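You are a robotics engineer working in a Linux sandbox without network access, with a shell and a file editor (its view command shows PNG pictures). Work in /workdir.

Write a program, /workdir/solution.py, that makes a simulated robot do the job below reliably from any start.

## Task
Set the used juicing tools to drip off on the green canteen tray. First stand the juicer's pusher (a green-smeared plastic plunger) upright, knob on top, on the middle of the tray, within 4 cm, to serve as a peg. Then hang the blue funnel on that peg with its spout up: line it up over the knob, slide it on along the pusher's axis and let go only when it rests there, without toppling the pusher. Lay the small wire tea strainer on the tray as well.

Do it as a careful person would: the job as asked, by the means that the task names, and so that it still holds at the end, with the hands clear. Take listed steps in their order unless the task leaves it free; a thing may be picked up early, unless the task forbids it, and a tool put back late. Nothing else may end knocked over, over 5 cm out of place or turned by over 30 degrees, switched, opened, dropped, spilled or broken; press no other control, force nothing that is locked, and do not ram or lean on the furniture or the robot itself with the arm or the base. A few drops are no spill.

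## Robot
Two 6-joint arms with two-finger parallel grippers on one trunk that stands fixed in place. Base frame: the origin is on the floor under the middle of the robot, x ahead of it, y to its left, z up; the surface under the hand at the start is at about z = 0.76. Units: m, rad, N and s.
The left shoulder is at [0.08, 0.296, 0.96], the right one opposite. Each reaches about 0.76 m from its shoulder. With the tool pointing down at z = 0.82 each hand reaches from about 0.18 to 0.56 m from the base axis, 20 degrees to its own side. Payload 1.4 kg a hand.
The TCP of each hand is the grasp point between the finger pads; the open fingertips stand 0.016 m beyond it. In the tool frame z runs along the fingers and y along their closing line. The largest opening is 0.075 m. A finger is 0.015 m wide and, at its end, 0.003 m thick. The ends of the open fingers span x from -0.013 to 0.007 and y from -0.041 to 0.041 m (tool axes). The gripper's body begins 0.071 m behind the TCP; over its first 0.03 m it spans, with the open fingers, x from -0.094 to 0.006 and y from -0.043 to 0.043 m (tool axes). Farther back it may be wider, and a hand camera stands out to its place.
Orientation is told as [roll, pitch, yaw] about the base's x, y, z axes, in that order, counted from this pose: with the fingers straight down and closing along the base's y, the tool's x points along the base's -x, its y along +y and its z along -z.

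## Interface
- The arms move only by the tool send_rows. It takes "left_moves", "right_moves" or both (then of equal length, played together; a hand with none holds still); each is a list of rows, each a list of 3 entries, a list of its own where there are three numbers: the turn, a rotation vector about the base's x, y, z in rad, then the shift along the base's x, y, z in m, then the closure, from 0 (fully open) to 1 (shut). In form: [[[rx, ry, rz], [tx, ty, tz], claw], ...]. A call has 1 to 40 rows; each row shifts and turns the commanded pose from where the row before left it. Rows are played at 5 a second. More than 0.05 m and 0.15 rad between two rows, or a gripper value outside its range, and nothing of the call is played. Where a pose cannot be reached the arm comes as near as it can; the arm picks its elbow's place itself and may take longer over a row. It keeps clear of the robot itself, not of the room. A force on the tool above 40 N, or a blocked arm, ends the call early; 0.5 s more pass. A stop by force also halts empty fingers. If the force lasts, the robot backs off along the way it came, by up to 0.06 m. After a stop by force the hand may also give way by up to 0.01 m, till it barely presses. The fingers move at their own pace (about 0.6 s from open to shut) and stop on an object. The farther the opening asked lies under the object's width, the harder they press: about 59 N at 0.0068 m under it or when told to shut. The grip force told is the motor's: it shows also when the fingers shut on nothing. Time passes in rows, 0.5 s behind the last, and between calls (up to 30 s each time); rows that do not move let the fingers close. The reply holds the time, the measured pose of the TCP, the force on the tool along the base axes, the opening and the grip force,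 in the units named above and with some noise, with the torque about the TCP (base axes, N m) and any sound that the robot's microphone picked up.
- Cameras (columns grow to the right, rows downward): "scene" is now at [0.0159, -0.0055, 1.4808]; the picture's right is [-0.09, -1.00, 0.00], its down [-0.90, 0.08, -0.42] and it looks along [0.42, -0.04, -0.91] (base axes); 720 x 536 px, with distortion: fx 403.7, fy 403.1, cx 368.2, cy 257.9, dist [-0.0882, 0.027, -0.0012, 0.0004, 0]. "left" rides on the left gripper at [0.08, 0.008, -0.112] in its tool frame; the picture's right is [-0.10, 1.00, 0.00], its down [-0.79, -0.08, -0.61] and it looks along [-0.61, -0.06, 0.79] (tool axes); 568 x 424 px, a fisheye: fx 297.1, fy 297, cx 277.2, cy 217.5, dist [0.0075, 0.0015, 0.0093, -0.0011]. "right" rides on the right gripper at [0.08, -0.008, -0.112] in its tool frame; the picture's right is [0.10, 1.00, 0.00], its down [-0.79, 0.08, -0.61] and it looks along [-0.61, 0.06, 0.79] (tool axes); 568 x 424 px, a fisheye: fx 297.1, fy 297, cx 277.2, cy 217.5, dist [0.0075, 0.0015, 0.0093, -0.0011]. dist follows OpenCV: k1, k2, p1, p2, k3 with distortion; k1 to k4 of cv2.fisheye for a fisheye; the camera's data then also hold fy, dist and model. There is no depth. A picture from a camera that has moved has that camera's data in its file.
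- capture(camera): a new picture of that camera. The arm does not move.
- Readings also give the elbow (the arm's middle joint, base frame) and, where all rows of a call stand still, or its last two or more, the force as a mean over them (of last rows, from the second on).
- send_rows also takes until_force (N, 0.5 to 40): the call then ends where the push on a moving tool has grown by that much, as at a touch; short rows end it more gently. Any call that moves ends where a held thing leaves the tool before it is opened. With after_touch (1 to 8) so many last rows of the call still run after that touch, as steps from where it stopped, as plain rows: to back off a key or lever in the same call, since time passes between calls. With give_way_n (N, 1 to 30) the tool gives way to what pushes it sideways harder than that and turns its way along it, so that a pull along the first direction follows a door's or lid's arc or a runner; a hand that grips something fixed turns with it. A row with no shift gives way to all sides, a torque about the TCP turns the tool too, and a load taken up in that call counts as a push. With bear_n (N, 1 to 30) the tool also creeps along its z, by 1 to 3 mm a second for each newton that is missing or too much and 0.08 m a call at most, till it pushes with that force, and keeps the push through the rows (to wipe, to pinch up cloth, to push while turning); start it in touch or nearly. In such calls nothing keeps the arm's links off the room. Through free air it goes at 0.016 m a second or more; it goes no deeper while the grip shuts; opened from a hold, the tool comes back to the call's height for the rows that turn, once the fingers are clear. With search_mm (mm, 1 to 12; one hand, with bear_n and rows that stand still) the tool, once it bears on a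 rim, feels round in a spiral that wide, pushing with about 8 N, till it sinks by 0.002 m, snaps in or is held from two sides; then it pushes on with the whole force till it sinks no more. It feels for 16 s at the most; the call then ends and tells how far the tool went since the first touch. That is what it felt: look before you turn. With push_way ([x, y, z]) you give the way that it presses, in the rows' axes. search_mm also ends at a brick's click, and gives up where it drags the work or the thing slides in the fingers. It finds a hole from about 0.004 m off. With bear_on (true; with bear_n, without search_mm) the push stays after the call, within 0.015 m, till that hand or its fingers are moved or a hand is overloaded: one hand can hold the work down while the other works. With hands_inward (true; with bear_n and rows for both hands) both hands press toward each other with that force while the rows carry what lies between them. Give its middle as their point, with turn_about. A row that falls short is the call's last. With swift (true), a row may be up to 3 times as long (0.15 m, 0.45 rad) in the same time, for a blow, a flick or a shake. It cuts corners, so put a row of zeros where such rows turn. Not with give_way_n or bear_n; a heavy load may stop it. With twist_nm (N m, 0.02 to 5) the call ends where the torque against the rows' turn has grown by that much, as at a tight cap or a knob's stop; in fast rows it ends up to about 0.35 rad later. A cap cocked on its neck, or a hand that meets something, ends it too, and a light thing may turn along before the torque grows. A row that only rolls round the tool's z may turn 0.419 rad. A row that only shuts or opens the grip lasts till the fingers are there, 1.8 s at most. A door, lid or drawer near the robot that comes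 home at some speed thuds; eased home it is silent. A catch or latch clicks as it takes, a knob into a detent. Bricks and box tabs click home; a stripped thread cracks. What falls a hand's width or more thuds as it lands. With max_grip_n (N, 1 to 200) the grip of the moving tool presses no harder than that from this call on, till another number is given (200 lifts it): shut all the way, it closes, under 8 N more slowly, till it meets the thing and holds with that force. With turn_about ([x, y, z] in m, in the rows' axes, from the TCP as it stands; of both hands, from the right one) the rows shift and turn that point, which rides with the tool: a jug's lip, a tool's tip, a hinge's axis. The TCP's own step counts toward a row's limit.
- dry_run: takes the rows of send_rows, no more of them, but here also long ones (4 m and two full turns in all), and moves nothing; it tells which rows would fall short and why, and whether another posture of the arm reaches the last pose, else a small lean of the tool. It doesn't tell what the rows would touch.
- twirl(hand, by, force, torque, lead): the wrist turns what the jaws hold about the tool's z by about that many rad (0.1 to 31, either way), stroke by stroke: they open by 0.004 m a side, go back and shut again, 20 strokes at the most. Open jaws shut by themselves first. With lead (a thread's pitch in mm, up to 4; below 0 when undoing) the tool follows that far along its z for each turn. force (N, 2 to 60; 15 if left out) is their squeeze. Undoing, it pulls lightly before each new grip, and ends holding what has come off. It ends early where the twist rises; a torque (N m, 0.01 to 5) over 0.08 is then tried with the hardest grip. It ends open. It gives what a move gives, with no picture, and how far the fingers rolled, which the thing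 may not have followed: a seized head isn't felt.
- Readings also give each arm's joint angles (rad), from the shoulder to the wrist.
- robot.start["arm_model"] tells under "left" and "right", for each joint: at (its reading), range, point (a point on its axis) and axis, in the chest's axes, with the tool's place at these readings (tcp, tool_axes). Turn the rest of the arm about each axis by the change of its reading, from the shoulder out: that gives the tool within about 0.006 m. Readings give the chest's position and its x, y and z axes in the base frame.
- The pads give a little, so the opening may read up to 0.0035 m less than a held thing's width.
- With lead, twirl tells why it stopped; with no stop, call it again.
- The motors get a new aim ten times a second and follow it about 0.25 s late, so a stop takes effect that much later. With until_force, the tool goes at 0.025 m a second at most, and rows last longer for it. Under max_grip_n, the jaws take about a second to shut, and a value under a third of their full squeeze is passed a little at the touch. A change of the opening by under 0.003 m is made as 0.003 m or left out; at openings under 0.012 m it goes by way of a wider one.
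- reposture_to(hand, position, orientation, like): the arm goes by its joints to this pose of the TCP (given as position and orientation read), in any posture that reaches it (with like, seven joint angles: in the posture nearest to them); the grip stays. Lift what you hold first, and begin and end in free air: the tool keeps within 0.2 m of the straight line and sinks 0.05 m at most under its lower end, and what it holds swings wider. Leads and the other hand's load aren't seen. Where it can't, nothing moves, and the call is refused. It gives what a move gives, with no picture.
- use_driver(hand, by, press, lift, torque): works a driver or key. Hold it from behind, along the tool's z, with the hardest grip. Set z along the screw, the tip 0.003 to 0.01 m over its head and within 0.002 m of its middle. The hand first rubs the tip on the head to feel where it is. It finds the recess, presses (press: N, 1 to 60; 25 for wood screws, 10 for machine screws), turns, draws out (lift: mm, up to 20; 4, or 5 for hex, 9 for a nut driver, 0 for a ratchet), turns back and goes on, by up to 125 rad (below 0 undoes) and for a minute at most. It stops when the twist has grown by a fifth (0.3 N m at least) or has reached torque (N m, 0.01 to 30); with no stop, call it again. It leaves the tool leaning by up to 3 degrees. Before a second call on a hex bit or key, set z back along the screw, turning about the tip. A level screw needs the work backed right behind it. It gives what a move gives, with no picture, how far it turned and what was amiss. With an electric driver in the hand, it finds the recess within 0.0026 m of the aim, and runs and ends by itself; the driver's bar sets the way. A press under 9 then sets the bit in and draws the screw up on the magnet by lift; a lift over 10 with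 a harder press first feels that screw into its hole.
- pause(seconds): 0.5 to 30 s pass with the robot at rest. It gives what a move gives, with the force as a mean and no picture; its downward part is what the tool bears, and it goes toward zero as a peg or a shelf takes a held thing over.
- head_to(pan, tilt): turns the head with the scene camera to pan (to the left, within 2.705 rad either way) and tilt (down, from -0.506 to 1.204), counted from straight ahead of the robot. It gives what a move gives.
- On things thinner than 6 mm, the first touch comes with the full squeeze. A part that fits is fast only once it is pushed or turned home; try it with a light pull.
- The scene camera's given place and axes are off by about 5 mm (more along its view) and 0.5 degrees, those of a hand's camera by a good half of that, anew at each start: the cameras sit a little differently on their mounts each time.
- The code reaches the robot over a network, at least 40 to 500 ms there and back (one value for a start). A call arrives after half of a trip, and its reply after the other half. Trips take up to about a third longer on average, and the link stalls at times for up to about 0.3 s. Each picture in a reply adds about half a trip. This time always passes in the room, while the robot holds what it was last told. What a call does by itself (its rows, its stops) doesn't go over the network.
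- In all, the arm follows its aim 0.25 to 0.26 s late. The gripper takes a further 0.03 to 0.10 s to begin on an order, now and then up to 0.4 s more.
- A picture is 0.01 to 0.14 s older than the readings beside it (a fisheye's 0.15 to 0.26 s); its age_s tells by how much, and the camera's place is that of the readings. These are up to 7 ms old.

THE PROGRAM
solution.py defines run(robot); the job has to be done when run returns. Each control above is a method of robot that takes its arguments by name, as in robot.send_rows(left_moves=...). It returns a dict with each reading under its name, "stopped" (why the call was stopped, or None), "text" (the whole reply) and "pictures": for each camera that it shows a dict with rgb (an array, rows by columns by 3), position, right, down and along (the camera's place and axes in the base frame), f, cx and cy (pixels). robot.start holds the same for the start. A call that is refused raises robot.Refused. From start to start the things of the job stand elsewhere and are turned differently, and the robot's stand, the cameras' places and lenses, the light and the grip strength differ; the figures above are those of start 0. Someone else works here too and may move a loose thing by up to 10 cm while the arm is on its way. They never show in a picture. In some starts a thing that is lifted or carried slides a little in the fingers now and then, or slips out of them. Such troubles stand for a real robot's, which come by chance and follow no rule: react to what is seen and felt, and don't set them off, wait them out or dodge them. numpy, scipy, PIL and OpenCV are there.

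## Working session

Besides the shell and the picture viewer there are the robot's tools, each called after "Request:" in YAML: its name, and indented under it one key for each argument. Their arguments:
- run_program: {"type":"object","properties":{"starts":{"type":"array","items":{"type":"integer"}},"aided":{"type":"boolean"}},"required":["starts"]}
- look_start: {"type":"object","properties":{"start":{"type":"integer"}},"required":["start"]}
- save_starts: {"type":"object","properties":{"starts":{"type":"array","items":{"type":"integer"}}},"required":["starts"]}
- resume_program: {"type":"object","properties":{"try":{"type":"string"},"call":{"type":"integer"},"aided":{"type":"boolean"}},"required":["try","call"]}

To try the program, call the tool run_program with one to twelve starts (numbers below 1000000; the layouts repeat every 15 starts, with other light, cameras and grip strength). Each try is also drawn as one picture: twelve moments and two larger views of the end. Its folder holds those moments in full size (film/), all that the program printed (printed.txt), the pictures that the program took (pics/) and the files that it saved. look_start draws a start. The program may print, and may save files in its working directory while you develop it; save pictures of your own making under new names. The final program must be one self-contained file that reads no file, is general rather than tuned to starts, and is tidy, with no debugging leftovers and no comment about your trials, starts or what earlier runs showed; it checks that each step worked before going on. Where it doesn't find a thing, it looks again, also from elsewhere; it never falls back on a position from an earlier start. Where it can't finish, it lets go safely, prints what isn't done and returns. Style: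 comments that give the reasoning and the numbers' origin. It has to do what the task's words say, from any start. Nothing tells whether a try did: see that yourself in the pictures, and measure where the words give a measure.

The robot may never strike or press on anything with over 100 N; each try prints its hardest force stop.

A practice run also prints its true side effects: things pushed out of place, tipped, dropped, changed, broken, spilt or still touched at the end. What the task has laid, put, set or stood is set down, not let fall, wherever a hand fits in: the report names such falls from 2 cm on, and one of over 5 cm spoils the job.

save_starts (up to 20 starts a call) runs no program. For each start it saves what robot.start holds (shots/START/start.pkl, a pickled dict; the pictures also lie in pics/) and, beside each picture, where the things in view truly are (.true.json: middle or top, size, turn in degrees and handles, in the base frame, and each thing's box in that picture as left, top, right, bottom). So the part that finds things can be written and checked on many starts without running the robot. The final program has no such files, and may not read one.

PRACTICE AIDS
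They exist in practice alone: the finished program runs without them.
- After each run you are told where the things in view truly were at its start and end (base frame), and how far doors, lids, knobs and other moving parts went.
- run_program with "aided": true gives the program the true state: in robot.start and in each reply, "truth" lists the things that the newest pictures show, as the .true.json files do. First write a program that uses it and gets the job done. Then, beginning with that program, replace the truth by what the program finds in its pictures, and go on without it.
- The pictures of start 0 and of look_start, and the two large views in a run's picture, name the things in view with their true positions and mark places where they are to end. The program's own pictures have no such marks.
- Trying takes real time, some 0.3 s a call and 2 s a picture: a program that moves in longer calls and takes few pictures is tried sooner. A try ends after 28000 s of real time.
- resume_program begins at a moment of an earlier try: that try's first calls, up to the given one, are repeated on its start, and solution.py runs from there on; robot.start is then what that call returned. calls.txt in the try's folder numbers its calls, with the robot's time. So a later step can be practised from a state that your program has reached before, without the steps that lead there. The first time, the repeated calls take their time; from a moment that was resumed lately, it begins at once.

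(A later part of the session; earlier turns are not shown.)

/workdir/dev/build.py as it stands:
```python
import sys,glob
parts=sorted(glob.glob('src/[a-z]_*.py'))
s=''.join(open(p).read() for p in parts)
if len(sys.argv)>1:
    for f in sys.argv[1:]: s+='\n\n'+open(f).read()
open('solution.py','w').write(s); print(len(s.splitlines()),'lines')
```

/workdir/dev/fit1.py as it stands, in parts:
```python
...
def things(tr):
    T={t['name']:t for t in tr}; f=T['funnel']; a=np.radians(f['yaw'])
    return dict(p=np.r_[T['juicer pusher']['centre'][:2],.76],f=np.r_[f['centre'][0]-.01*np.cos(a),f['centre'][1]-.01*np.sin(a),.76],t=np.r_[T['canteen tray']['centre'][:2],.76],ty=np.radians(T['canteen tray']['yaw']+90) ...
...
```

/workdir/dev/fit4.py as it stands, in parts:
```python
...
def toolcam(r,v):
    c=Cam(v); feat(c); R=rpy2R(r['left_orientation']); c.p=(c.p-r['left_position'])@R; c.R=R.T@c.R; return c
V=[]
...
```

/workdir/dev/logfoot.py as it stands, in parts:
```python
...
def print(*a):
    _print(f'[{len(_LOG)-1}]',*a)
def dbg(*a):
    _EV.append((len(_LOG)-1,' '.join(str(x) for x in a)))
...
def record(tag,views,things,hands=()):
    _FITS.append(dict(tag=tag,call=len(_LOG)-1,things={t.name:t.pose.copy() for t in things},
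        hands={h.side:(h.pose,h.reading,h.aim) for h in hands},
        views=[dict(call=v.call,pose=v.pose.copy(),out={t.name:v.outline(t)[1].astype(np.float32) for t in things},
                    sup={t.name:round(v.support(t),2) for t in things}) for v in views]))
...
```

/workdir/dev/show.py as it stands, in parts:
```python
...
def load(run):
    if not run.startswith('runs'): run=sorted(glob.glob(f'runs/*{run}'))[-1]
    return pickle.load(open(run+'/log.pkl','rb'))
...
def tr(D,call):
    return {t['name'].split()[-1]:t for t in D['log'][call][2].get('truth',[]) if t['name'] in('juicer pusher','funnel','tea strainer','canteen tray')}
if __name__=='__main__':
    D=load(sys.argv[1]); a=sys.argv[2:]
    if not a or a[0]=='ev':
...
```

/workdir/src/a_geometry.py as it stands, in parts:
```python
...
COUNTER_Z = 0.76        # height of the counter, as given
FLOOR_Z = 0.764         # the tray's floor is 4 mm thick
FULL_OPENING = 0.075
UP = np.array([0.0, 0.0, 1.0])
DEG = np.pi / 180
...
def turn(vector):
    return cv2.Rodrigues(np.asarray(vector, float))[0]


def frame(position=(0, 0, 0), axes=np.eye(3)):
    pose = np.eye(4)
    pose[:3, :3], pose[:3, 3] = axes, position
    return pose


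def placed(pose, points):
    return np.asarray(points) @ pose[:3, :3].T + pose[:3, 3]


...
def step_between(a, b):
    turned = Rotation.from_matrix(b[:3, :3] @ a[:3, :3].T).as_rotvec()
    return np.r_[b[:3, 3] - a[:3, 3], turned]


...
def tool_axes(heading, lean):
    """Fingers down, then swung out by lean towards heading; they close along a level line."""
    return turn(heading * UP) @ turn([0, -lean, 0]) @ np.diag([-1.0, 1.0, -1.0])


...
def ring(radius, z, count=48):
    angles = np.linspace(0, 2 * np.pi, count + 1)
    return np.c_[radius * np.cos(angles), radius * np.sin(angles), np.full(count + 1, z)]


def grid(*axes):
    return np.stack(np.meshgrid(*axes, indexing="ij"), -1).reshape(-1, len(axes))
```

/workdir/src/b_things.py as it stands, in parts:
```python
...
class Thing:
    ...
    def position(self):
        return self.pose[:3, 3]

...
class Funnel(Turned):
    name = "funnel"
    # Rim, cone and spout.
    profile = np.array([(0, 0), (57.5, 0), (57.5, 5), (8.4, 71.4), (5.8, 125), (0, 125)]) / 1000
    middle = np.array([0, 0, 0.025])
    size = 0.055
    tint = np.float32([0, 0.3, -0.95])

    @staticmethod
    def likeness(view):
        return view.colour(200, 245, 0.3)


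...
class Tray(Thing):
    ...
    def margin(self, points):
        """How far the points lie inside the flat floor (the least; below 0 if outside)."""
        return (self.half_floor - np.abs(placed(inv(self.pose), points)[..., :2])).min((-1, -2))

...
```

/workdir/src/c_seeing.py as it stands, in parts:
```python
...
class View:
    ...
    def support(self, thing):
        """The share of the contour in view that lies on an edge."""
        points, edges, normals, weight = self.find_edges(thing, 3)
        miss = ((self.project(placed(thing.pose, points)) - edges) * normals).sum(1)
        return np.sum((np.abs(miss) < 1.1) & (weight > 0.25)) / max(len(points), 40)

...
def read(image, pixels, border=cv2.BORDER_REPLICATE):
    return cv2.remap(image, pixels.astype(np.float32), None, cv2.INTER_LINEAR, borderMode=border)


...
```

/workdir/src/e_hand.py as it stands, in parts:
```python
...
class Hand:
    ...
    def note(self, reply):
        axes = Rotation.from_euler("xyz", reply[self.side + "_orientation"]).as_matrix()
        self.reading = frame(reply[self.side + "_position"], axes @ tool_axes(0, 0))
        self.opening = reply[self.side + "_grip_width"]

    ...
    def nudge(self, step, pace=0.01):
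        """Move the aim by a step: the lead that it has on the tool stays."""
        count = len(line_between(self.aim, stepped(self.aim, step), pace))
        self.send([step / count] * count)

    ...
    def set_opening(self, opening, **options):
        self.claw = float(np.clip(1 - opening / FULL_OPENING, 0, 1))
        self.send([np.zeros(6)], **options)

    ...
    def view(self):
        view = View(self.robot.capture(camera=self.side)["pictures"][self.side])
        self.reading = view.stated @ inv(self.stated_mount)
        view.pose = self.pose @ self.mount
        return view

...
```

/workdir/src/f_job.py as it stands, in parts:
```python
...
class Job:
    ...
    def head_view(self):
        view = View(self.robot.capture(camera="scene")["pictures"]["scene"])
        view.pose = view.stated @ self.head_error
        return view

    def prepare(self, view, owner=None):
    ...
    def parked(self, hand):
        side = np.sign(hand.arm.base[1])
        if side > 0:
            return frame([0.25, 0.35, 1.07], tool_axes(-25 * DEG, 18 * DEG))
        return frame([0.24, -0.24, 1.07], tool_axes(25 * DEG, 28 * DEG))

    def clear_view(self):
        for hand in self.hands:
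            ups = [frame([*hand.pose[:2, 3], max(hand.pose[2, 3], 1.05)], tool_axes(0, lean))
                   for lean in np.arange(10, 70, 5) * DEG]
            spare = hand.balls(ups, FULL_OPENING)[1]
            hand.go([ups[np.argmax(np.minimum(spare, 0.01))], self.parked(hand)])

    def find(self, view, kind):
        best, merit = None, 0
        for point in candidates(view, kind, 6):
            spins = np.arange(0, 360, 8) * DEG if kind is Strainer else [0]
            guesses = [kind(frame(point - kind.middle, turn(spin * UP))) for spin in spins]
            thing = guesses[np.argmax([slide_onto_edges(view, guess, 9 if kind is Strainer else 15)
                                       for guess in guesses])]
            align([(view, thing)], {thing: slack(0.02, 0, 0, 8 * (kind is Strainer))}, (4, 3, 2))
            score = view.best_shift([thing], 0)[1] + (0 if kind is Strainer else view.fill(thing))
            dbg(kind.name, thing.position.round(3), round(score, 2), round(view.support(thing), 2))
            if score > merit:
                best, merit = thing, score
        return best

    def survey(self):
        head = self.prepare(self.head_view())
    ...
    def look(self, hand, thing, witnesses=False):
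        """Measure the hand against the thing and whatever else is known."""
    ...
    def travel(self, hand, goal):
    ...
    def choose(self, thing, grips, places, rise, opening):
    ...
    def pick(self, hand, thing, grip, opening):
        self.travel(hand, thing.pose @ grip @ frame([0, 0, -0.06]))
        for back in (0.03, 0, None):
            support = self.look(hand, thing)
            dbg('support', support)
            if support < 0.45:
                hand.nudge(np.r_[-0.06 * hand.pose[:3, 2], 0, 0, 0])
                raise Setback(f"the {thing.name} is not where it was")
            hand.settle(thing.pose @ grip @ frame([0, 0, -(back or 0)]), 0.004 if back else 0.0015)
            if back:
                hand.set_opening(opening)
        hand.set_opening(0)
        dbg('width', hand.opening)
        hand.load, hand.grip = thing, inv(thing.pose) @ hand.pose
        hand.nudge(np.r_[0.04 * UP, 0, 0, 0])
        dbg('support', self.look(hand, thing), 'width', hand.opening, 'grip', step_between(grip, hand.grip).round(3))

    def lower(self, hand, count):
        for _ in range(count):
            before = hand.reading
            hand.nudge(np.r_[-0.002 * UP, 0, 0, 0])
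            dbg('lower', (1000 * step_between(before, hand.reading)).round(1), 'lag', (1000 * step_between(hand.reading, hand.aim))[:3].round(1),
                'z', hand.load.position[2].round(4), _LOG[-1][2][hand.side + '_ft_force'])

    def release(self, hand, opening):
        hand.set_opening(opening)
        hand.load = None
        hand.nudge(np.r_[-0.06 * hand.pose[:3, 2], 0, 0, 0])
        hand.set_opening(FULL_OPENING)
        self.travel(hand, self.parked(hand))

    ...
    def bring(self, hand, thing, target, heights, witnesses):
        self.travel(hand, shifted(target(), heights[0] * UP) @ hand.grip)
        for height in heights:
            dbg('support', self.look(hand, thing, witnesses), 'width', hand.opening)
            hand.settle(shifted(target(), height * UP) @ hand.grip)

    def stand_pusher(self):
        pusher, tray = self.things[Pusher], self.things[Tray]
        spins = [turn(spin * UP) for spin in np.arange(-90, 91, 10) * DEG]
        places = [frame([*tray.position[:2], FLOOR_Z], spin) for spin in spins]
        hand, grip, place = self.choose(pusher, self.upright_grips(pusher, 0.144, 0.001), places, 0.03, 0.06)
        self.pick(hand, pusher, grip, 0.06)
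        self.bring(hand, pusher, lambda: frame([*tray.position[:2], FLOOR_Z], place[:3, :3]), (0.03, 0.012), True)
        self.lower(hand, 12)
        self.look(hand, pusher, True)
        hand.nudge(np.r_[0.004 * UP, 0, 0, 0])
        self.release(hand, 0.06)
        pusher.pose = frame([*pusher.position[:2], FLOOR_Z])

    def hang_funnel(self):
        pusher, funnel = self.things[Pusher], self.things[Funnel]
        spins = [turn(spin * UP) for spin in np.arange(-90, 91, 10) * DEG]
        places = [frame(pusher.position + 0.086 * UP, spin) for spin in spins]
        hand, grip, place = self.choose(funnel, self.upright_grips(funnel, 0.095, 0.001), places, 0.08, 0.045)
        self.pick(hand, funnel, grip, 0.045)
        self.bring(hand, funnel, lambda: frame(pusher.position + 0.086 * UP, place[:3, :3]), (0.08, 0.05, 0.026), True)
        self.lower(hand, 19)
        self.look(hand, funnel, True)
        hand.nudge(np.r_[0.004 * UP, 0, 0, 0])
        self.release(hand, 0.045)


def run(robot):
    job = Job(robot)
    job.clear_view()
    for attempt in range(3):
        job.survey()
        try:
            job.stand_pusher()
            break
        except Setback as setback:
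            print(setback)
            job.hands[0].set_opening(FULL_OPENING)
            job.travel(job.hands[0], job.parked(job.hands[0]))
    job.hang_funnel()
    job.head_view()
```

View /workdir/runs/004_start3/film.png

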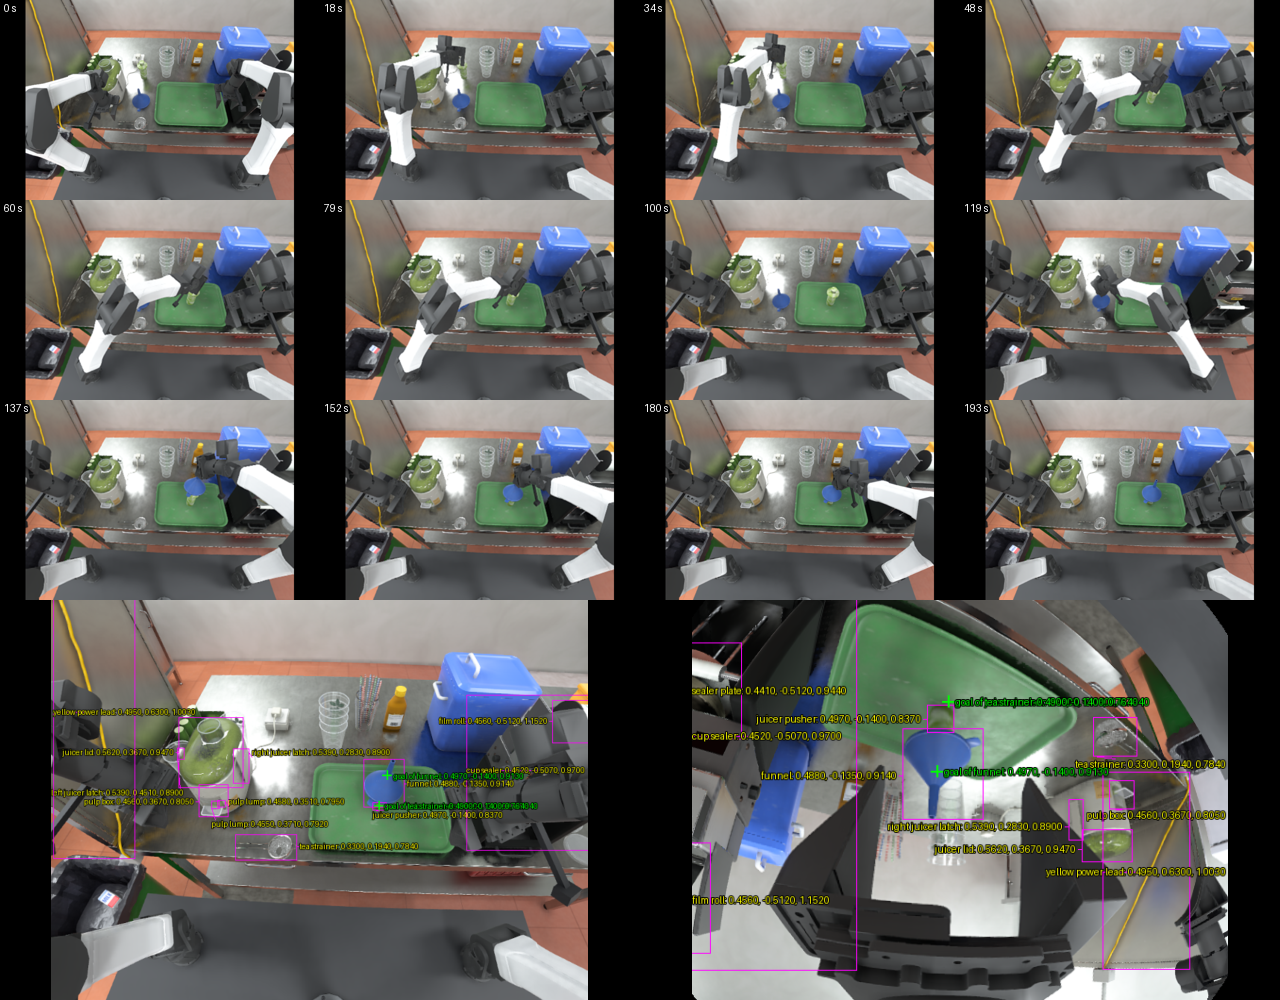

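```bash
cd /workdir && python3 - <<'E'
p='src/f_job.py'; s=open(p).read()
a=s.index('    def lower(self'); b=s.index('    def release(')
s=s[:a]+'''    def lower(self, hand, rest_z):
        hand.nudge(np.r_[min(rest_z + 0.006 - hand.load.position[2], 0) * UP, 0, 0, 0])
        heights = []
        for _ in range(16):
            heights.append(hand.load.position[2] - rest_z)
            if len(heights) > 2 and heights[-3] - heights[-1] < 0.0012 and heights[-1] < 0.006:
                break
            hand.nudge(np.r_[-0.002 * UP, 0, 0, 0])
        dbg('lowered', (1000 * np.array(heights)).round(1), 'width', hand.opening)
        hand.nudge(np.r_[0.002 * UP, 0, 0, 0])

'''+s[b:]
s=s.replace('''(0.03, 0.012), True)
        self.lower(hand, 12)
        self.look(hand, pusher, True)
        hand.nudge(np.r_[0.004 * UP, 0, 0, 0])
''','''(0.03, 0.018), True)
        self.lower(hand, FLOOR_Z)
''')
s=s.replace('''        self.lower(hand, 19)
        self.look(hand, funnel, True)
        hand.nudge(np.r_[0.004 * UP, 0, 0, 0])
        self.release(hand, 0.045)
''','''        self.lower(hand, FLOOR_Z + 0.0875)
        self.release(hand, 0.045)

    def lay_strainer(self):
        strainer, tray = self.things[Strainer], self.things[Tray]
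        grips = [frame(placed(strainer.plane, [0.07, 0, 0]) + 0.004 * UP, tool_axes(h, lean))
                 for h in (0, np.pi) for lean in np.arange(-10, 31, 10) * DEG]
        places = [tray.pose @ frame([x, y, FLOOR_Z - COUNTER_Z], turn(spin * UP))
                  for x, y, spin in grid(np.arange(-0.09, 0.091, 0.015), np.arange(-0.15, 0.151, 0.015), np.arange(0, 360, 15) * DEG)]
        peg = self.things[Pusher].position
        points = np.array([placed(place, strainer.skin) for place in places])
        good = (tray.margin(points) > 0.005) & (norm(points[..., :2] - peg[:2], axis=2).min(1) > 0.08)
        places = [place for place, ok in zip(places, good) if ok]
        dbg('places', len(places))
        hand, grip, place = self.choose(strainer, grips, places, 0.04, 0.04)
        dbg('place', step_between(tray.pose, place).round(3))
        self.pick(hand, strainer, grip, 0.045)
        self.bring(hand, strainer, lambda: place, (0.035, 0.018), True)
        self.lower(hand, FLOOR_Z)
        self.release(hand, 0.035)
''')
a=s.index('def run(robot)')
s=s[:a]+'''def run(robot):
    job = Job(robot)
    job.clear_view()
    job.survey()
    for step, kind in ((job.stand_pusher, Pusher), (job.hang_funnel, Funnel), (job.lay_strainer, Strainer)):
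        for attempt in range(3):
            try:
                step()
                break
            except Setback as setback:
                print(setback)
                for hand in job.hands:
                    hand.load = None
                    hand.set_opening(FULL_OPENING)
                    job.travel(hand, job.parked(hand))
                views = [job.prepare(job.head_view())] + [job.prepare(h.view(), h) for h in job.hands]
                job.things[kind] = job.find(views[kind is Strainer], kind)
                record('again', views, job.things.values(), job.hands)
        views = [job.prepare(job.head_view())] + [job.prepare(h.view(), h) for h in job.hands]
        record('after', views, job.things.values(), job.hands)
'''
s=s.replace('''            dbg(kind.name, thing.position.round(3), round(score, 2), round(view.support(thing), 2))
''','')
s=s.replace('''        return best

    def survey''','''        dbg('found', kind.name, best.position.round(3), round(merit, 2))
        return best

    def survey''')
s=s.replace("            dbg('support', support)\n","")
s=s.replace('''            dbg('support', self.look(hand, thing, witnesses), 'width', hand.opening)
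''','''            before = hand.grip
            self.look(hand, thing, witnesses)
            dbg('width', hand.opening, 'slid', (1000 * step_between(before, hand.grip)).round(0))
''')
s=s.replace('''        dbg('support', self.look(hand, thing), 'width', hand.opening, 'grip', step_between(grip, hand.grip).round(3))''','''        self.look(hand, thing)
        dbg('width', hand.opening, 'grip', (1000 * step_between(grip, hand.grip)).round(0))''')
open(p,'w').write(s)
p='src/b_things.py'; s=open(p).read()
s=s.replace('''    tint = np.float32([0, 0.3, -0.95])
''','''    tint = np.float32([0, 0.3, -0.95])

    def __init__(self, pose=None):
        super().__init__(pose)
        self.skin = np.r_[self.skin, ring(0.076, 0.002)]    # its tab may point anywhere
''')
open(p,'w').write(s)
E
python3 dev/build.py dev/logfoot.py
cat > dev/trk.py <<'E'
"""trk.py RUNGLOB: true motion of the things that the robot did not cause, and widths"""
exec(open('dev/show.py').read().split("if __name__=='__main__':\n    D=load")[0])
for run in sorted(glob.glob(f'runs/{sys.argv[1]}*'),key=lambda r:int(r.split('start')[1])):
    D=load(run); print('==',run,len(D['log']),'calls |',open(run+'/printed.txt').read().strip().replace('\n',' / ')[-400:])
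    last={}; rel={}
    for i,(n,kw,r) in enumerate(D['log']):
        if 'left_position' not in r: continue
        T=tr(D,i); held={}
        for side in('left','right'):
            w=r[side+'_grip_width']; P=frame(r[side+'_position'],Rotation.from_euler('xyz',r[side+'_orientation']).as_matrix()@tool_axes(0,0))
            if r[side+'_finger_force']>5:
                k=min((k for k in T if k!='tray'),key=lambda k:norm(T[k]['centre']-P[:3,3]+[0,0,.04]),default=None)
                if k is None: continue
                held[k]=1; q=placed(inv(P),T[k]['centre'])
                if k in rel and (norm(q-rel[k][0])>.004 or abs(w-rel[k][1])>.003): print(f"   {i} t={r['t']} {k} in {side} hand moved {((q-rel[k][0])*1e3).round(0)} w {rel[k][1]}->{w} tilt {T[k]['tilt']} at {T[k]['centre']}")
                rel[k]=(q,w)
        for k,t in T.items():
            if k not in held:
                if k in last and k not in rel and norm(np.subtract(t['centre'],last[k]['centre']))>.003: print(f"   {i} t={r['t']} {k} free moved {last[k]['centre']}->{t['centre']} yaw {last[k]['yaw']}->{t['yaw']} tilt {t['tilt']}")
                if k in rel and norm(np.subtract(t['centre'],last[k]['centre']))>.002: print(f"   {i} t={r['t']} {k} on release {last[k]['centre']}->{t['centre']} tilt {t['tilt']}")
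                rel.pop(k,None)
            last[k]=t
    c=np.array(last['tray']['centre']); print('   end',' '.join(f"{k}{((np.array(t['centre'])-c*[1,1,0])*1e3).round(0)} tilt {t['tilt']}" for k,t in last.items() if k!='tray'))
E
```

```text
1027 lines
```

Request:
run_program:
  starts: [0,1,2,4,5,11]
  aided: true

```text
start 0: the program ran to its end; ended at 263 s after 179 calls; force stops 0; side effects: none; picture: runs/005_start0/film.png
truly, at the start (base frame, m): juicer pusher middle [0.542, 0.148, 0.833], turned -156.0 degrees; serving tray top [0.39, -0.14, 0.764], turned -90.0 degrees; funnel middle [0.37, 0.17, 0.822], turned -90.0 degrees; tea strainer middle [0.243, 0.203, 0.784], turned 95.0 degrees; right juicer latch middle [0.439, 0.283, 0.89], turned to 0.0 degrees (shut 0.0, open 28.0); juicer strainer middle [0.49, 0.361, 0.889], turned -90.0 degrees; juicer lid middle [0.462, 0.367, 0.947], turned -90.0 degrees; juicer middle [0.484, 0.367, 0.835], turned -90.0 degrees; juicer cord middle [0.632, 0.269, 0.775]; canteen tray middle [0.39, -0.14, 0.771], turned -90.0 degrees; pulp lump middle [0.358, 0.351, 0.795], turned 160.0 degrees; pulp box middle [0.356, 0.367, 0.805], turned -90.0 degrees; cup sealer middle [0.352, -0.507, 0.97], turned -90.0 degrees; sealer drawer middle [0.316, -0.512, 0.822], slid to 0.0 (shut 0.0, open 0.125); pulp lump middle [0.355, 0.371, 0.792], turned 99.0 degrees; plastic cup middle [0.635, 0.014, 0.884], turned 75.0 degrees
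truly, at the end (base frame, m): juicer pusher middle [0.391, -0.141, 0.837], turned 165.0 degrees; serving tray top [0.39, -0.14, 0.764], turned -90.0 degrees; funnel middle [0.394, -0.151, 0.914], turned -69.0 degrees; tea strainer middle [0.417, 0.004, 0.788], turned -15.0 degrees; juicer lid middle [0.462, 0.367, 0.947], turned -90.0 degrees; right juicer latch middle [0.439, 0.283, 0.89], turned to 0.0 degrees (shut 0.0, open 28.0); left juicer latch middle [0.439, 0.451, 0.89], turned to 0.0 degrees (shut 0.0, open 28.0); film roll middle [0.356, -0.512, 1.152], turned to -0.0 degrees (shut 0.0, open 360.0); pulp lump middle [0.358, 0.351, 0.795], turned 160.0 degrees; juicer strainer middle [0.49, 0.361, 0.889], turned -90.0 degrees; pulp box middle [0.356, 0.367, 0.805], turned -90.0 degrees; pulp lump middle [0.355, 0.371, 0.792], turned 99.0 degrees; cup sealer middle [0.352, -0.507, 0.97], turned -90.0 degrees; sealer plate middle [0.341, -0.512, 0.944], slid to -0.0 (shut 0.0, open 0.026); pulp lump middle [0.358, 0.379, 0.78], turned -89.0 degrees; yellow power lead middle [0.395, 0.63, 1.003]
truly, parts that move: right juicer latch turns from 0 (shut) to 28 (open) degrees: 0 at the start, 0 to 0 on the way, 0 at the end; sealer drawer slides from 0 (shut) to 125 (open) mm: 0 at the start, 0 to 0 on the way, 0 at the end; film roll turns from 0 (shut) to 360 (open) degrees: -0 at the start, -0 to -0 on the way, -0 at the end; sealer plate slides from 0 (shut) to 26 (open) mm: -0 at the start, -0 to -0 on the way, -0 at the end; left juicer latch turns from 0 (shut) to 28 (open) degrees: 0 at the start, 0 to 0 on the way, 0 at the end; tool drawer slides from 0 (shut) to 340 (open) mm: 0 at the start, 0 to 0 on the way, 0 at the end

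start 1: the program ran to its end; ended at 299 s after 168 calls; force stops 0; side effects: none; picture: runs/005_start1/film.png
truly, at the start (base frame, m): juicer pusher middle [0.694, 0.216, 0.833], turned 151.0 degrees; serving tray top [0.44, -0.09, 0.764], turned -90.0 degrees; funnel middle [0.413, 0.222, 0.822], turned -90.0 degrees; tea strainer middle [0.299, 0.314, 0.784], turned -84.0 degrees; pulp lump middle [0.408, 0.401, 0.795], turned 160.0 degrees; pulp lump middle [0.409, 0.4, 0.779], turned -39.0 degrees; pulp lump middle [0.405, 0.421, 0.792], turned 99.0 degrees; canteen tray middle [0.44, -0.09, 0.771], turned -90.0 degrees; pulp box middle [0.406, 0.417, 0.805], turned -90.0 degrees; right juicer latch middle [0.489, 0.333, 0.89], turned to 0.0 degrees (shut 0.0, open 28.0); pulp lump middle [0.408, 0.429, 0.78], turned -89.0 degrees; pulp lump middle [0.437, 0.433, 0.782], turned 10.0 degrees; juicer lid middle [0.512, 0.417, 0.947], turned -90.0 degrees; sealer drawer middle [0.366, -0.462, 0.822], slid to 0.0 (shut 0.0, open 0.125); cup sealer middle [0.402, -0.457, 0.97], turned -90.0 degrees; juicer middle [0.534, 0.417, 0.835], turned -90.0 degrees
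truly, at the end (base frame, m): juicer pusher middle [0.443, -0.094, 0.837], turned 91.0 degrees; serving tray top [0.44, -0.09, 0.764], turned -90.0 degrees; funnel middle [0.437, -0.102, 0.914], turned -120.0 degrees; tea strainer middle [0.372, 0.01, 0.788], turned -120.0 degrees; film roll middle [0.406, -0.462, 1.152], turned to -0.0 degrees (shut 0.0, open 360.0); sealer plate middle [0.391, -0.462, 0.944], slid to -0.0 (shut 0.0, open 0.026); juicer lid middle [0.512, 0.417, 0.947], turned -90.0 degrees; cup sealer middle [0.402, -0.457, 0.97], turned -90.0 degrees; right juicer latch middle [0.489, 0.333, 0.89], turned to 0.0 degrees (shut 0.0, open 28.0); pulp lump middle [0.408, 0.401, 0.795], turned 160.0 degrees; sealer power switch middle [0.336, -0.547, 1.006], turned to -10.0 degrees (shut -10.0, open 10.0); pulp lump middle [0.405, 0.421, 0.792], turned 99.0 degrees; pulp box middle [0.406, 0.417, 0.805], turned -90.0 degrees; left juicer latch middle [0.489, 0.501, 0.89], turned to 0.0 degrees (shut 0.0, open 28.0); pulp lump middle [0.409, 0.4, 0.779], turned -39.0 degrees; pulp lump middle [0.408, 0.429, 0.78], turned -89.0 degrees
truly, parts that move: right juicer latch turns from 0 (shut) to 28 (open) degrees: 0 at the start, 0 to 0 on the way, 0 at the end; sealer drawer slides from 0 (shut) to 125 (open) mm: 0 at the start, 0 to 0 on the way, 0 at the end; film roll turns from 0 (shut) to 360 (open) degrees: -0 at the start, -0 to -0 on the way, -0 at the end; left juicer latch turns from 0 (shut) to 28 (open) degrees: 0 at the start, 0 to 0 on the way, 0 at the end; sealer plate slides from 0 (shut) to 26 (open) mm: -0 at the start, -0 to -0 on the way, -0 at the end; sealer power switch turns from -10 (shut) to 10 (open) degrees: -10 at the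 start, -10 to -10 on the way, -10 at the end; tool drawer slides from 0 (shut) to 340 (open) mm: 0 at the start, 0 to 0 on the way, 0 at the end; golden syrup bottle flip lid turns from 0 (shut) to 150 (open) degrees: -0 at the start, -0 to -0 on the way, -0 at the end

start 2: the program ran to its end; ended at 283 s after 172 calls; force stops 0; side effects: none; picture: runs/005_start2/film.png
truly, at the start (base frame, m): juicer pusher middle [0.652, 0.178, 0.833], turned 76.0 degrees; serving tray top [0.49, -0.14, 0.764], turned -90.0 degrees; funnel middle [0.491, 0.176, 0.822], turned -33.0 degrees; tea strainer middle [0.338, 0.186, 0.784], turned 98.0 degrees; pulp lump middle [0.458, 0.351, 0.795], turned 160.0 degrees; pulp lump middle [0.455, 0.371, 0.792], turned 99.0 degrees; pulp lump middle [0.459, 0.35, 0.779], turned -39.0 degrees; pulp box middle [0.456, 0.367, 0.805], turned -90.0 degrees; pulp lump middle [0.488, 0.349, 0.789], turned -108.0 degrees; pulp lump middle [0.487, 0.379, 0.797], turned -149.0 degrees; sealer drawer middle [0.416, -0.512, 0.822], slid to 0.0 (shut 0.0, open 0.125); canteen tray middle [0.49, -0.14, 0.771], turned -90.0 degrees; sealer plate middle [0.441, -0.512, 0.944], slid to -0.0 (shut 0.0, open 0.026); pulp lump middle [0.487, 0.383, 0.782], turned 10.0 degrees; cup sealer middle [0.452, -0.507, 0.97], turned -90.0 degrees; right juicer latch middle [0.539, 0.283, 0.89], turned to 0.0 degrees (shut 0.0, open 28.0)
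truly, at the end (base frame, m): juicer pusher middle [0.491, -0.143, 0.837], turned -4.0 degrees; serving tray top [0.49, -0.14, 0.764], turned -90.0 degrees; funnel middle [0.486, -0.152, 0.914], turned -112.0 degrees; tea strainer middle [0.48, 0.011, 0.788], turned -162.0 degrees; juicer lid middle [0.562, 0.367, 0.947], turned -90.0 degrees; pulp lump middle [0.458, 0.351, 0.795], turned 160.0 degrees; pulp lump middle [0.455, 0.371, 0.792], turned 99.0 degrees; right juicer latch middle [0.539, 0.283, 0.89], turned to 0.0 degrees (shut 0.0, open 28.0); pulp box middle [0.456, 0.367, 0.805], turned -90.0 degrees; film roll middle [0.456, -0.512, 1.152], turned to -0.0 degrees (shut 0.0, open 360.0); sealer plate middle [0.441, -0.512, 0.944], slid to -0.0 (shut 0.0, open 0.026); pulp lump middle [0.458, 0.379, 0.78], turned -89.0 degrees; cup sealer middle [0.452, -0.507, 0.97], turned -90.0 degrees; left juicer latch middle [0.539, 0.451, 0.89], turned to 0.0 degrees (shut 0.0, open 28.0); pulp lump middle [0.487, 0.383, 0.782], turned 10.0 degrees; yellow power lead middle [0.495, 0.63, 1.003]
truly, parts that move: sealer drawer slides from 0 (shut) to 125 (open) mm: 0 at the start, 0 to 0 on the way, 0 at the end; sealer plate slides from 0 (shut) to 26 (open) mm: -0 at the start, -0 to -0 on the way, -0 at the end; right juicer latch turns from 0 (shut) to 28 (open) degrees: 0 at the start, 0 to 0 on the way, 0 at the end; film roll turns from 0 (shut) to 360 (open) degrees: -0 at the start, -0 to -0 on the way, -0 at the end; left juicer latch turns from 0 (shut) to 28 (open) degrees: 0 at the start, 0 to 0 on the way, 0 at the end; tool drawer slides from 0 (shut) to 340 (open) mm: 0 at the start, 0 to 0 on the way, 0 at the end; golden syrup bottle flip lid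 turns from 0 (shut) to 150 (open) degrees: -0 at the start, -0 to -0 on the way, -0 at the end

start 4: the program ran to its end; ended at 224 s after 158 calls; force stops 0; side effects: none; picture: runs/005_start4/film.png
truly, at the start (base frame, m): juicer pusher middle [0.627, 0.179, 0.833], turned -175.0 degrees; serving tray top [0.44, -0.14, 0.764], turned -90.0 degrees; funnel middle [0.411, 0.183, 0.822], turned -95.0 degrees; tea strainer middle [0.275, 0.307, 0.784], turned 92.0 degrees; pulp lump middle [0.405, 0.371, 0.792], turned 99.0 degrees; pulp box middle [0.406, 0.367, 0.805], turned -90.0 degrees; right juicer latch middle [0.489, 0.283, 0.89], turned to 0.0 degrees (shut 0.0, open 28.0); pulp lump middle [0.408, 0.379, 0.78], turned -89.0 degrees; canteen tray middle [0.44, -0.14, 0.771], turned -90.0 degrees; sealer drawer middle [0.366, -0.512, 0.822], slid to 0.0 (shut 0.0, open 0.125); cup sealer middle [0.402, -0.507, 0.97], turned -90.0 degrees; juicer lid middle [0.512, 0.367, 0.947], turned -90.0 degrees; juicer middle [0.534, 0.367, 0.835], turned -90.0 degrees; tool drawer middle [0.438, 0.2, 0.647], slid to 0.0 (shut 0.0, open 0.34); film roll middle [0.406, -0.512, 1.152], turned to -0.0 degrees (shut 0.0, open 360.0); plastic cup middle [0.541, 0.504, 0.823], turned 110.0 degrees
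truly, at the end (base frame, m): juicer pusher middle [0.441, -0.145, 0.837], turned 105.0 degrees; serving tray top [0.44, -0.14, 0.764], turned -90.0 degrees; funnel middle [0.436, -0.154, 0.914], turned -115.0 degrees; tea strainer middle [0.411, 0.004, 0.788], turned -165.0 degrees; juicer lid middle [0.512, 0.367, 0.947], turned -90.0 degrees; right juicer latch middle [0.489, 0.283, 0.89], turned to 0.0 degrees (shut 0.0, open 28.0); pulp lump middle [0.408, 0.351, 0.795], turned 160.0 degrees; pulp lump middle [0.405, 0.371, 0.792], turned 99.0 degrees; pulp box middle [0.406, 0.367, 0.805], turned -90.0 degrees; left juicer latch middle [0.489, 0.451, 0.89], turned to 0.0 degrees (shut 0.0, open 28.0); film roll middle [0.406, -0.512, 1.152], turned to -0.0 degrees (shut 0.0, open 360.0); pulp lump middle [0.408, 0.379, 0.78], turned -89.0 degrees; sealer plate middle [0.391, -0.512, 0.944], slid to -0.0 (shut 0.0, open 0.026); cup sealer middle [0.402, -0.507, 0.97], turned -90.0 degrees; pulp lump middle [0.436, 0.352, 0.778], turned 62.0 degrees; pulp lump middle [0.437, 0.383, 0.782], turned 10.0 degrees
truly, parts that move: right juicer latch turns from 0 (shut) to 28 (open) degrees: 0 at the start, 0 to 0 on the way, 0 at the end; sealer drawer slides from 0 (shut) to 125 (open) mm: 0 at the start, 0 to 0 on the way, 0 at the end; tool drawer slides from 0 (shut) to 340 (open) mm: 0 at the start, 0 to 0 on the way, 0 at the end; film roll turns from 0 (shut) to 360 (open) degrees: -0 at the start, -0 to -0 on the way, -0 at the end; left juicer latch turns from 0 (shut) to 28 (open) degrees: 0 at the start, 0 to 0 on the way, 0 at the end; sealer plate slides from 0 (shut) to 26 (open) mm: -0 at the start, -0 to -0 on the way, -0 at the end

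start 5: the program ran to its end; ended at 185 s after 144 calls; force stops 0; side effects: none; picture: runs/005_start5/film.png
truly, at the start (base frame, m): juicer pusher middle [0.67, 0.2, 0.833], turned 9.0 degrees; serving tray top [0.44, -0.09, 0.764], turned -90.0 degrees; funnel middle [0.426, 0.241, 0.822], turned 177.0 degrees; tea strainer middle [0.3, 0.26, 0.784], turned -90.0 degrees; pulp lump middle [0.405, 0.421, 0.792], turned 99.0 degrees; canteen tray middle [0.44, -0.09, 0.771], turned -90.0 degrees; pulp box middle [0.406, 0.417, 0.805], turned -90.0 degrees; right juicer latch middle [0.489, 0.333, 0.89], turned to 0.0 degrees (shut 0.0, open 28.0); pulp lump middle [0.408, 0.429, 0.78], turned -89.0 degrees; juicer lid middle [0.512, 0.417, 0.947], turned -90.0 degrees; sealer drawer middle [0.366, -0.462, 0.822], slid to 0.0 (shut 0.0, open 0.125); cup sealer middle [0.402, -0.457, 0.97], turned -90.0 degrees; juicer middle [0.534, 0.417, 0.835], turned -90.0 degrees; juicer strainer middle [0.54, 0.411, 0.889], turned -90.0 degrees; tool drawer middle [0.438, 0.25, 0.647], slid to 0.0 (shut 0.0, open 0.34); plastic cup middle [0.541, 0.554, 0.823], turned 110.0 degrees
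truly, at the end (base frame, m): juicer pusher middle [0.438, -0.09, 0.837], turned -21.0 degrees; serving tray top [0.44, -0.09, 0.764], turned -90.0 degrees; funnel middle [0.436, -0.079, 0.914], turned 98.0 degrees; tea strainer middle [0.416, 0.053, 0.788], turned -16.0 degrees; film roll middle [0.406, -0.462, 1.152], turned to -0.0 degrees (shut 0.0, open 360.0); sealer plate middle [0.391, -0.462, 0.944], slid to -0.0 (shut 0.0, open 0.026); juicer lid middle [0.512, 0.417, 0.947], turned -90.0 degrees; cup sealer middle [0.402, -0.457, 0.97], turned -90.0 degrees; right juicer latch middle [0.489, 0.333, 0.89], turned to 0.0 degrees (shut 0.0, open 28.0); pulp lump middle [0.408, 0.401, 0.795], turned 160.0 degrees; pulp lump middle [0.405, 0.421, 0.792], turned 99.0 degrees; pulp box middle [0.406, 0.417, 0.805], turned -90.0 degrees; sealer power switch middle [0.336, -0.547, 1.006], turned to -10.0 degrees (shut -10.0, open 10.0); left juicer latch middle [0.489, 0.501, 0.89], turned to 0.0 degrees (shut 0.0, open 28.0); pulp lump middle [0.409, 0.4, 0.779], turned -39.0 degrees; pulp lump middle [0.408, 0.429, 0.78], turned -89.0 degrees
truly, parts that move: right juicer latch turns from 0 (shut) to 28 (open) degrees: 0 at the start, 0 to 0 on the way, 0 at the end; sealer drawer slides from 0 (shut) to 125 (open) mm: 0 at the start, 0 to 0 on the way, 0 at the end; tool drawer slides from 0 (shut) to 340 (open) mm: 0 at the start, 0 to 0 on the way, 0 at the end; film roll turns from 0 (shut) to 360 (open) degrees: -0 at the start, -0 to -0 on the way, -0 at the end; left juicer latch turns from 0 (shut) to 28 (open) degrees: 0 at the start, 0 to 0 on the way, 0 at the end; sealer plate slides from 0 (shut) to 26 (open) mm: -0 at the start, -0 to -0 on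 the way, -0 at the end; sealer power switch turns from -10 (shut) to 10 (open) degrees: -10 at the start, -10 to -10 on the way, -10 at the end; golden syrup bottle flip lid turns from 0 (shut) to 150 (open) degrees: -0 at the start, -0 to -0 on the way, -0 at the end

start 11: the program ran to its end; ended at 246 s after 171 calls; force stops 0; side effects: none; picture: runs/005_start11/film.png
truly, at the start (base frame, m): juicer pusher middle [0.651, 0.155, 0.833], turned 98.0 degrees; serving tray top [0.44, -0.14, 0.764], turned -90.0 degrees; funnel middle [0.463, 0.191, 0.822], turned 12.0 degrees; tea strainer middle [0.3, 0.21, 0.784], turned -90.0 degrees; pulp lump middle [0.405, 0.371, 0.792], turned 99.0 degrees; pulp box middle [0.406, 0.367, 0.805], turned -90.0 degrees; right juicer latch middle [0.489, 0.283, 0.89], turned to 0.0 degrees (shut 0.0, open 28.0); pulp lump middle [0.408, 0.379, 0.78], turned -89.0 degrees; canteen tray middle [0.44, -0.14, 0.771], turned -90.0 degrees; sealer drawer middle [0.366, -0.512, 0.822], slid to 0.0 (shut 0.0, open 0.125); cup sealer middle [0.402, -0.507, 0.97], turned -90.0 degrees; juicer lid middle [0.512, 0.367, 0.947], turned -90.0 degrees; juicer middle [0.534, 0.367, 0.835], turned -90.0 degrees; juicer strainer middle [0.54, 0.361, 0.889], turned -90.0 degrees; tool drawer middle [0.438, 0.2, 0.647], slid to 0.0 (shut 0.0, open 0.34); film roll middle [0.406, -0.512, 1.152], turned to -0.0 degrees (shut 0.0, open 360.0)
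truly, at the end (base frame, m): juicer pusher middle [0.441, -0.141, 0.837], turned 48.0 degrees; serving tray top [0.44, -0.14, 0.764], turned -90.0 degrees; funnel middle [0.447, -0.149, 0.914], turned -50.0 degrees; tea strainer middle [0.474, 0.01, 0.788], turned -15.0 degrees; juicer lid middle [0.512, 0.367, 0.947], turned -90.0 degrees; right juicer latch middle [0.489, 0.283, 0.89], turned to 0.0 degrees (shut 0.0, open 28.0); pulp lump middle [0.408, 0.351, 0.795], turned 160.0 degrees; film roll middle [0.406, -0.512, 1.152], turned to -0.0 degrees (shut 0.0, open 360.0); pulp lump middle [0.405, 0.371, 0.792], turned 99.0 degrees; pulp box middle [0.406, 0.367, 0.805], turned -90.0 degrees; left juicer latch middle [0.489, 0.451, 0.89], turned to 0.0 degrees (shut 0.0, open 28.0); sealer plate middle [0.391, -0.512, 0.944], slid to -0.0 (shut 0.0, open 0.026); cup sealer middle [0.402, -0.507, 0.97], turned -90.0 degrees; pulp lump middle [0.409, 0.35, 0.779], turned -39.0 degrees; pulp lump middle [0.408, 0.379, 0.78], turned -89.0 degrees; juicer strainer middle [0.54, 0.361, 0.889], turned -90.0 degrees
truly, parts that move: right juicer latch turns from 0 (shut) to 28 (open) degrees: 0 at the start, 0 to 0 on the way, 0 at the end; sealer drawer slides from 0 (shut) to 125 (open) mm: 0 at the start, 0 to 0 on the way, 0 at the end; tool drawer slides from 0 (shut) to 340 (open) mm: 0 at the start, 0 to 0 on the way, 0 at the end; film roll turns from 0 (shut) to 360 (open) degrees: -0 at the start, -0 to -0 on the way, -0 at the end; left juicer latch turns from 0 (shut) to 28 (open) degrees: 0 at the start, 0 to 0 on the way, 0 at the end; sealer plate slides from 0 (shut) to 26 (open) mm: -0 at the start, -0 to -0 on the way, -0 at the end
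[52] the funnel is not where it was
```

```bash
cd /workdir; python3 dev/trk.py 005; for s in 0 1 2 4 5 11; do python3 dev/show.py 005_start$s | grep -E "plan|lowered|found S|found s|place " | cut -c1-170; done
```

```text
== runs/005_start0 180 calls | 
   19 t=38.6 pusher in left hand moved [ 4.  7. -1.] w 0.031->0.031 tilt 2 at [0.391, -0.132, 0.865]
   69 t=110.8 funnel in right hand moved [-2.  7. -1.] w 0.0168->0.0168 tilt 5 at [0.398, -0.155, 0.993]
   112 t=162.4 funnel on release [0.394, -0.149, 0.916]->[0.394, -0.151, 0.914] tilt 3
   136 t=206.8 strainer in right hand moved [-17.  -2.  -1.] w 0.0168->0.0168 tilt 6 at [0.425, -0.001, 0.836]
   end pusher[  1.  -1. 837.] tilt 0 funnel[  4. -11. 914.] tilt 3 strainer[ 27. 144. 788.] tilt 3
== runs/005_start1 169 calls | 
   17 t=36.1 pusher in left hand moved [ 6. -1.  6.] w 0.0309->0.0309 tilt 2 at [0.687, 0.217, 0.836]
   67 t=128.3 funnel in left hand moved [ 2. -1.  3.] w 0.0165->0.0165 tilt 1 at [0.445, -0.103, 0.99]
   107 t=189.4 funnel on release [0.439, -0.105, 0.914]->[0.437, -0.102, 0.914] tilt 4
   162 t=286.7 strainer on release [0.372, 0.01, 0.79]->[0.372, 0.01, 0.788] tilt 3
   end pusher[  3.  -4. 837.] tilt 0 funnel[ -3. -12. 914.] tilt 4 strainer[-68. 100. 788.] tilt 3
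== runs/005_start2 173 calls | 
   24 t=49.8 pusher in left hand moved [  5.   5. -10.] w 0.031->0.031 tilt 3 at [0.484, -0.125, 0.864]
   75 t=132.8 funnel in left hand moved [  8.   3. -10.] w 0.0163->0.0163 tilt 4 at [0.479, -0.141, 0.989]
   116 t=189.4 funnel on release [0.486, -0.155, 0.914]->[0.486, -0.152, 0.914] tilt 3
   139 t=235.0 strainer in left hand moved [-9. 11.  7.] w 0.017->0.017 tilt 5 at [0.483, 0.022, 0.825]
   166 t=271.4 strainer on release [0.481, 0.009, 0.789]->[0.48, 0.011, 0.788] tilt 3
   end pusher[  1.  -3. 837.] tilt 0 funnel[ -4. -12. 914.] tilt 3 strainer[-10. 151. 788.] tilt 3
== runs/005_start4 159 calls | 
   18 t=37.6 pusher in left hand moved [ 6.  6. -0.] w 0.0311->0.0311 tilt 3 at [0.44, -0.128, 0.859]
   70 t=111.3 funnel in right hand moved [-4. -7. -1.] w 0.0163->0.0163 tilt 2 at [0.433, -0.158, 0.992]
   111 t=157.3 pusher free moved [0.443, -0.141, 0.838]->[0.441, -0.145, 0.837] yaw 105.0->105.0 tilt 0
   111 t=157.3 funnel on release [0.44, -0.147, 0.915]->[0.436, -0.154, 0.914] tilt 1
   131 t=191.1 strainer in left hand moved [-8.  6.  3.] w 0.017->0.017 tilt 8 at [0.42, 0.019, 0.824]
   end pusher[  1.  -5. 837.] tilt 0 funnel[ -4. -14. 914.] tilt 1 strainer[-29. 144. 788.] tilt 3
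== runs/005_start5 145 calls | 
   27 t=44.3 pusher in left hand moved [-3. -7.  2.] w 0.0308->0.0308 tilt 2 at [0.436, -0.094, 0.863]
   45 t=61.1 pusher on release [0.438, -0.089, 0.844]->[0.438, -0.089, 0.837] tilt 0
   67 t=96.0 funnel in left hand moved [-4. -6. -1.] w 0.0164->0.0164 tilt 3 at [0.429, -0.089, 0.995]
   101 t=129.7 funnel on release [0.44, -0.083, 0.914]->[0.436, -0.079, 0.914] tilt 3
   122 t=162.2 strainer in left hand moved [-1. -5. -2.] w 0.0168->0.0168 tilt 6 at [0.404, 0.055, 0.826]
   138 t=176.3 strainer on release [0.415, 0.054, 0.793]->[0.416, 0.053, 0.788] tilt 3
   end pusher[ -2.   0. 837.] tilt 0 funnel[ -4.  11. 914.] tilt 3 strainer[-24. 143. 788.] tilt 3
== runs/005_start11 172 calls | [52] the funnel is not where it was
   17 t=34.5 pusher in left hand moved [ 5.  5. -1.] w 0.031->0.031 tilt 1 at [0.434, -0.127, 0.863]
   43 t=63.7 pusher on release [0.439, -0.14, 0.837]->[0.441, -0.141, 0.837] tilt 0
   50 t=79.3 funnel free moved [0.463, 0.191, 0.822]->[0.418, 0.183, 0.822] yaw 12.0->8.0 tilt 0
   52 t=82.2 funnel free moved [0.418, 0.183, 0.822]->[0.409, 0.174, 0.822] yaw 8.0->9.0 tilt 0
   76 t=121.2 funnel in right hand moved [-4.  5. -3.] w 0.0168->0.0168 tilt 1 at [0.442, -0.14, 0.995]
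   116 t=166.8 pusher free moved [0.442, -0.138, 0.838]->[0.441, -0.141, 0.837] yaw 48.0->48.0 tilt 0
   116 t=166.8 funnel on release [0.45, -0.144, 0.915]->[0.447, -0.149, 0.914] tilt 3
   137 t=202.9 strainer in left hand moved [-4.  6.  2.] w 0.0168->0.0168 tilt 1 at [0.475, 0.027, 0.828]
   165 t=235.3 strainer on release [0.474, 0.011, 0.793]->[0.474, 0.01, 0.788] tilt 3
   end pusher[  1.  -1. 837.] tilt 0 funnel[  7.  -9. 914.] tilt 3 strainer[ 34. 150. 788.] tilt 3
5 found strainer [0.235 0.254 0.76 ] 0.31
5 plan left 0.05 0.053 lean 35 head -20 -60
43 lowered [ 9.1  8.1  6.8  6.6  3.7  4.3  1.6 -0.6 -1.6 -1.5] width 0.031 p[0.39, -0.14, 0.837]1
51 plan right 0.074 0.023 lean 40 head 60 80
110 lowered [ 10.7  10.4   7.8   6.8   4.4   2.5   0.8  -1.6  -4.   -6.4  -7.1  -8.9
118 plan right 0.037 0.033 lean 20 head 95 -15
118 place [ 0.075  0.135  0.004 -0.     0.     2.88 ]
171 lowered [ 11.1   9.    6.8   4.8   3.5   0.7  -1.1  -3.2  -5.3  -7.8  -9.1 -11.5
5 found strainer [0.302 0.271 0.76 ] 0.53
5 plan left 0.054 0.124 lean 60 head 0 -60
47 lowered [13.5 10.   6.9  6.3  3.9  1.8  1.1 -1.2 -1.2 -1.2] width 0.0309 p[0.443, -0.094, 0.837]0
55 plan left 0.057 0.024 lean 55 head 30 0
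105 lowered [12.4  9.8  6.8  6.4  5.   2.1 -1.2 -1.7 -3.1 -3.6 -4.3] width 0.0165 p[0.443, -0.095, 0.837]1 f[0.437, -0.104, 0.914]2
113 plan left 0.024 0.041 lean 10 head 96 60
113 place [-0.09   0.06   0.004 -0.     0.     1.047]
160 lowered [13.3  9.9  8.9  6.1  4.2  2.4 -0.2 -0.6 -0.7] width 0.0168 p[0.443, -0.094, 0.837]0 f[0.437, -0.102, 0.914]4
5 found strainer [0.335 0.233 0.76 ] 0.6
5 plan left 0.057 0.101 lean 60 head 30 -50
50 lowered [13.6 11.9 10.9  9.8 10.3  7.6  4.5  3.3  1.9 -0.2 -1.2 -1.2] width 0.031 p[0.49, -0.142, 0.838]2
58 plan left 0.054 0.024 lean 55 head 20 -60
114 lowered [11.1  7.4  6.3  6.2  4.1  2.4  2.   1.2  0.8 -0.7 -0.7 -0.7] width 0.0163 p[0.491, -0.145, 0.837]1 f[0.486, -0.155, 0.914]3
122 plan left 0.037 0.033 lean 30 head -84 14
122 place [-0.059  0.136  0.004 -0.     0.     0.262]
164 lowered [11.5 10.5 10.3  9.7  9.   8.2  7.2  5.9  4.5  3.3  2.8  2.6] width 0.017 p[0.491, -0.143, 0.837]0 f[0.486, -0.152, 0.914]3
5 found strainer [0.276 0.352 0.76 ] 0.24
5 plan left 0.058 0.092 lean 50 head 30 -50
42 lowered [12.1  9.8  6.   5.5  3.2  0.3 -1.8 -2.7 -2.8] width 0.0311 p[0.441, -0.144, 0.837]0
50 plan right 0.051 0.025 lean 65 head 20 0
109 lowered [15.2 14.2 11.9  9.2  8.   6.   3.2  1.6 -1.1 -1.7 -2.7 -5.6 -6.9 -6.8
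117 plan left 0.034 0.033 lean 10 head -88 15
117 place [-0.075  0.135  0.004 -0.     0.     0.262]
150 lowered [8.9 5.4 5.3 5.2] width 0.017 p[0.441, -0.145, 0.837]0 f[0.436, -0.154, 0.914]1
5 found strainer [0.297 0.217 0.76 ] 0.4
5 plan left 0.047 0.105 lean 50 head -10 -40
43 lowered [9.1 5.3 4.8 4.3] width 0.0308 p[0.438, -0.09, 0.844]0
51 plan left 0.062 0.023 lean 45 head 50 -30
99 lowered [ 7.8  6.4  5.   3.7 -0.  -0.5 -3.1 -2.9 -2.7] width 0.0164 p[0.44, -0.091, 0.838]2 f[0.44, -0.083, 0.914]1
107 plan left 0.034 0.033 lean 10 head -90 -15
107 place [ 0.014  0.135  0.004 -0.     0.     2.88 ]
136 lowered [10.1  7.6  6.3  3.3  3.3  3.1] width 0.0168 p[0.438, -0.09, 0.837]0 f[0.436, -0.079, 0.914]3
5 found strainer [0.3  0.17 0.76] 0.41
5 plan left 0.042 0.07 lean 45 head 0 -50
41 lowered [10.4  8.1  6.9  6.3  5.1  3.  -0.9 -1.3 -1.4] width 0.031 p[0.44, -0.14, 0.838]1
49 plan right 0.057 0.024 lean 50 head 50 0
59 plan right 0.068 0.023 lean 45 head 60 0
114 lowered [15.6 13.2 10.2  7.9  6.4  5.2  1.8  0.6 -1.5 -2.  -1.9] width 0.0168 p[0.442, -0.138, 0.838]2 f[0.45, -0.144, 0.915]1
122 plan left 0.026 0.03 lean 10 head -90 -15
122 place [0.075 0.135 0.004 0.    0.    2.88 ]
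163 lowered [16.3 15.9 14.1 13.8 12.8 11.4  9.1  6.2  5.7  3.8  3.6  3.4] width 0.0168 p[0.441, -0.141, 0.837]0 f[0.447, -0.149, 0.914]3
```

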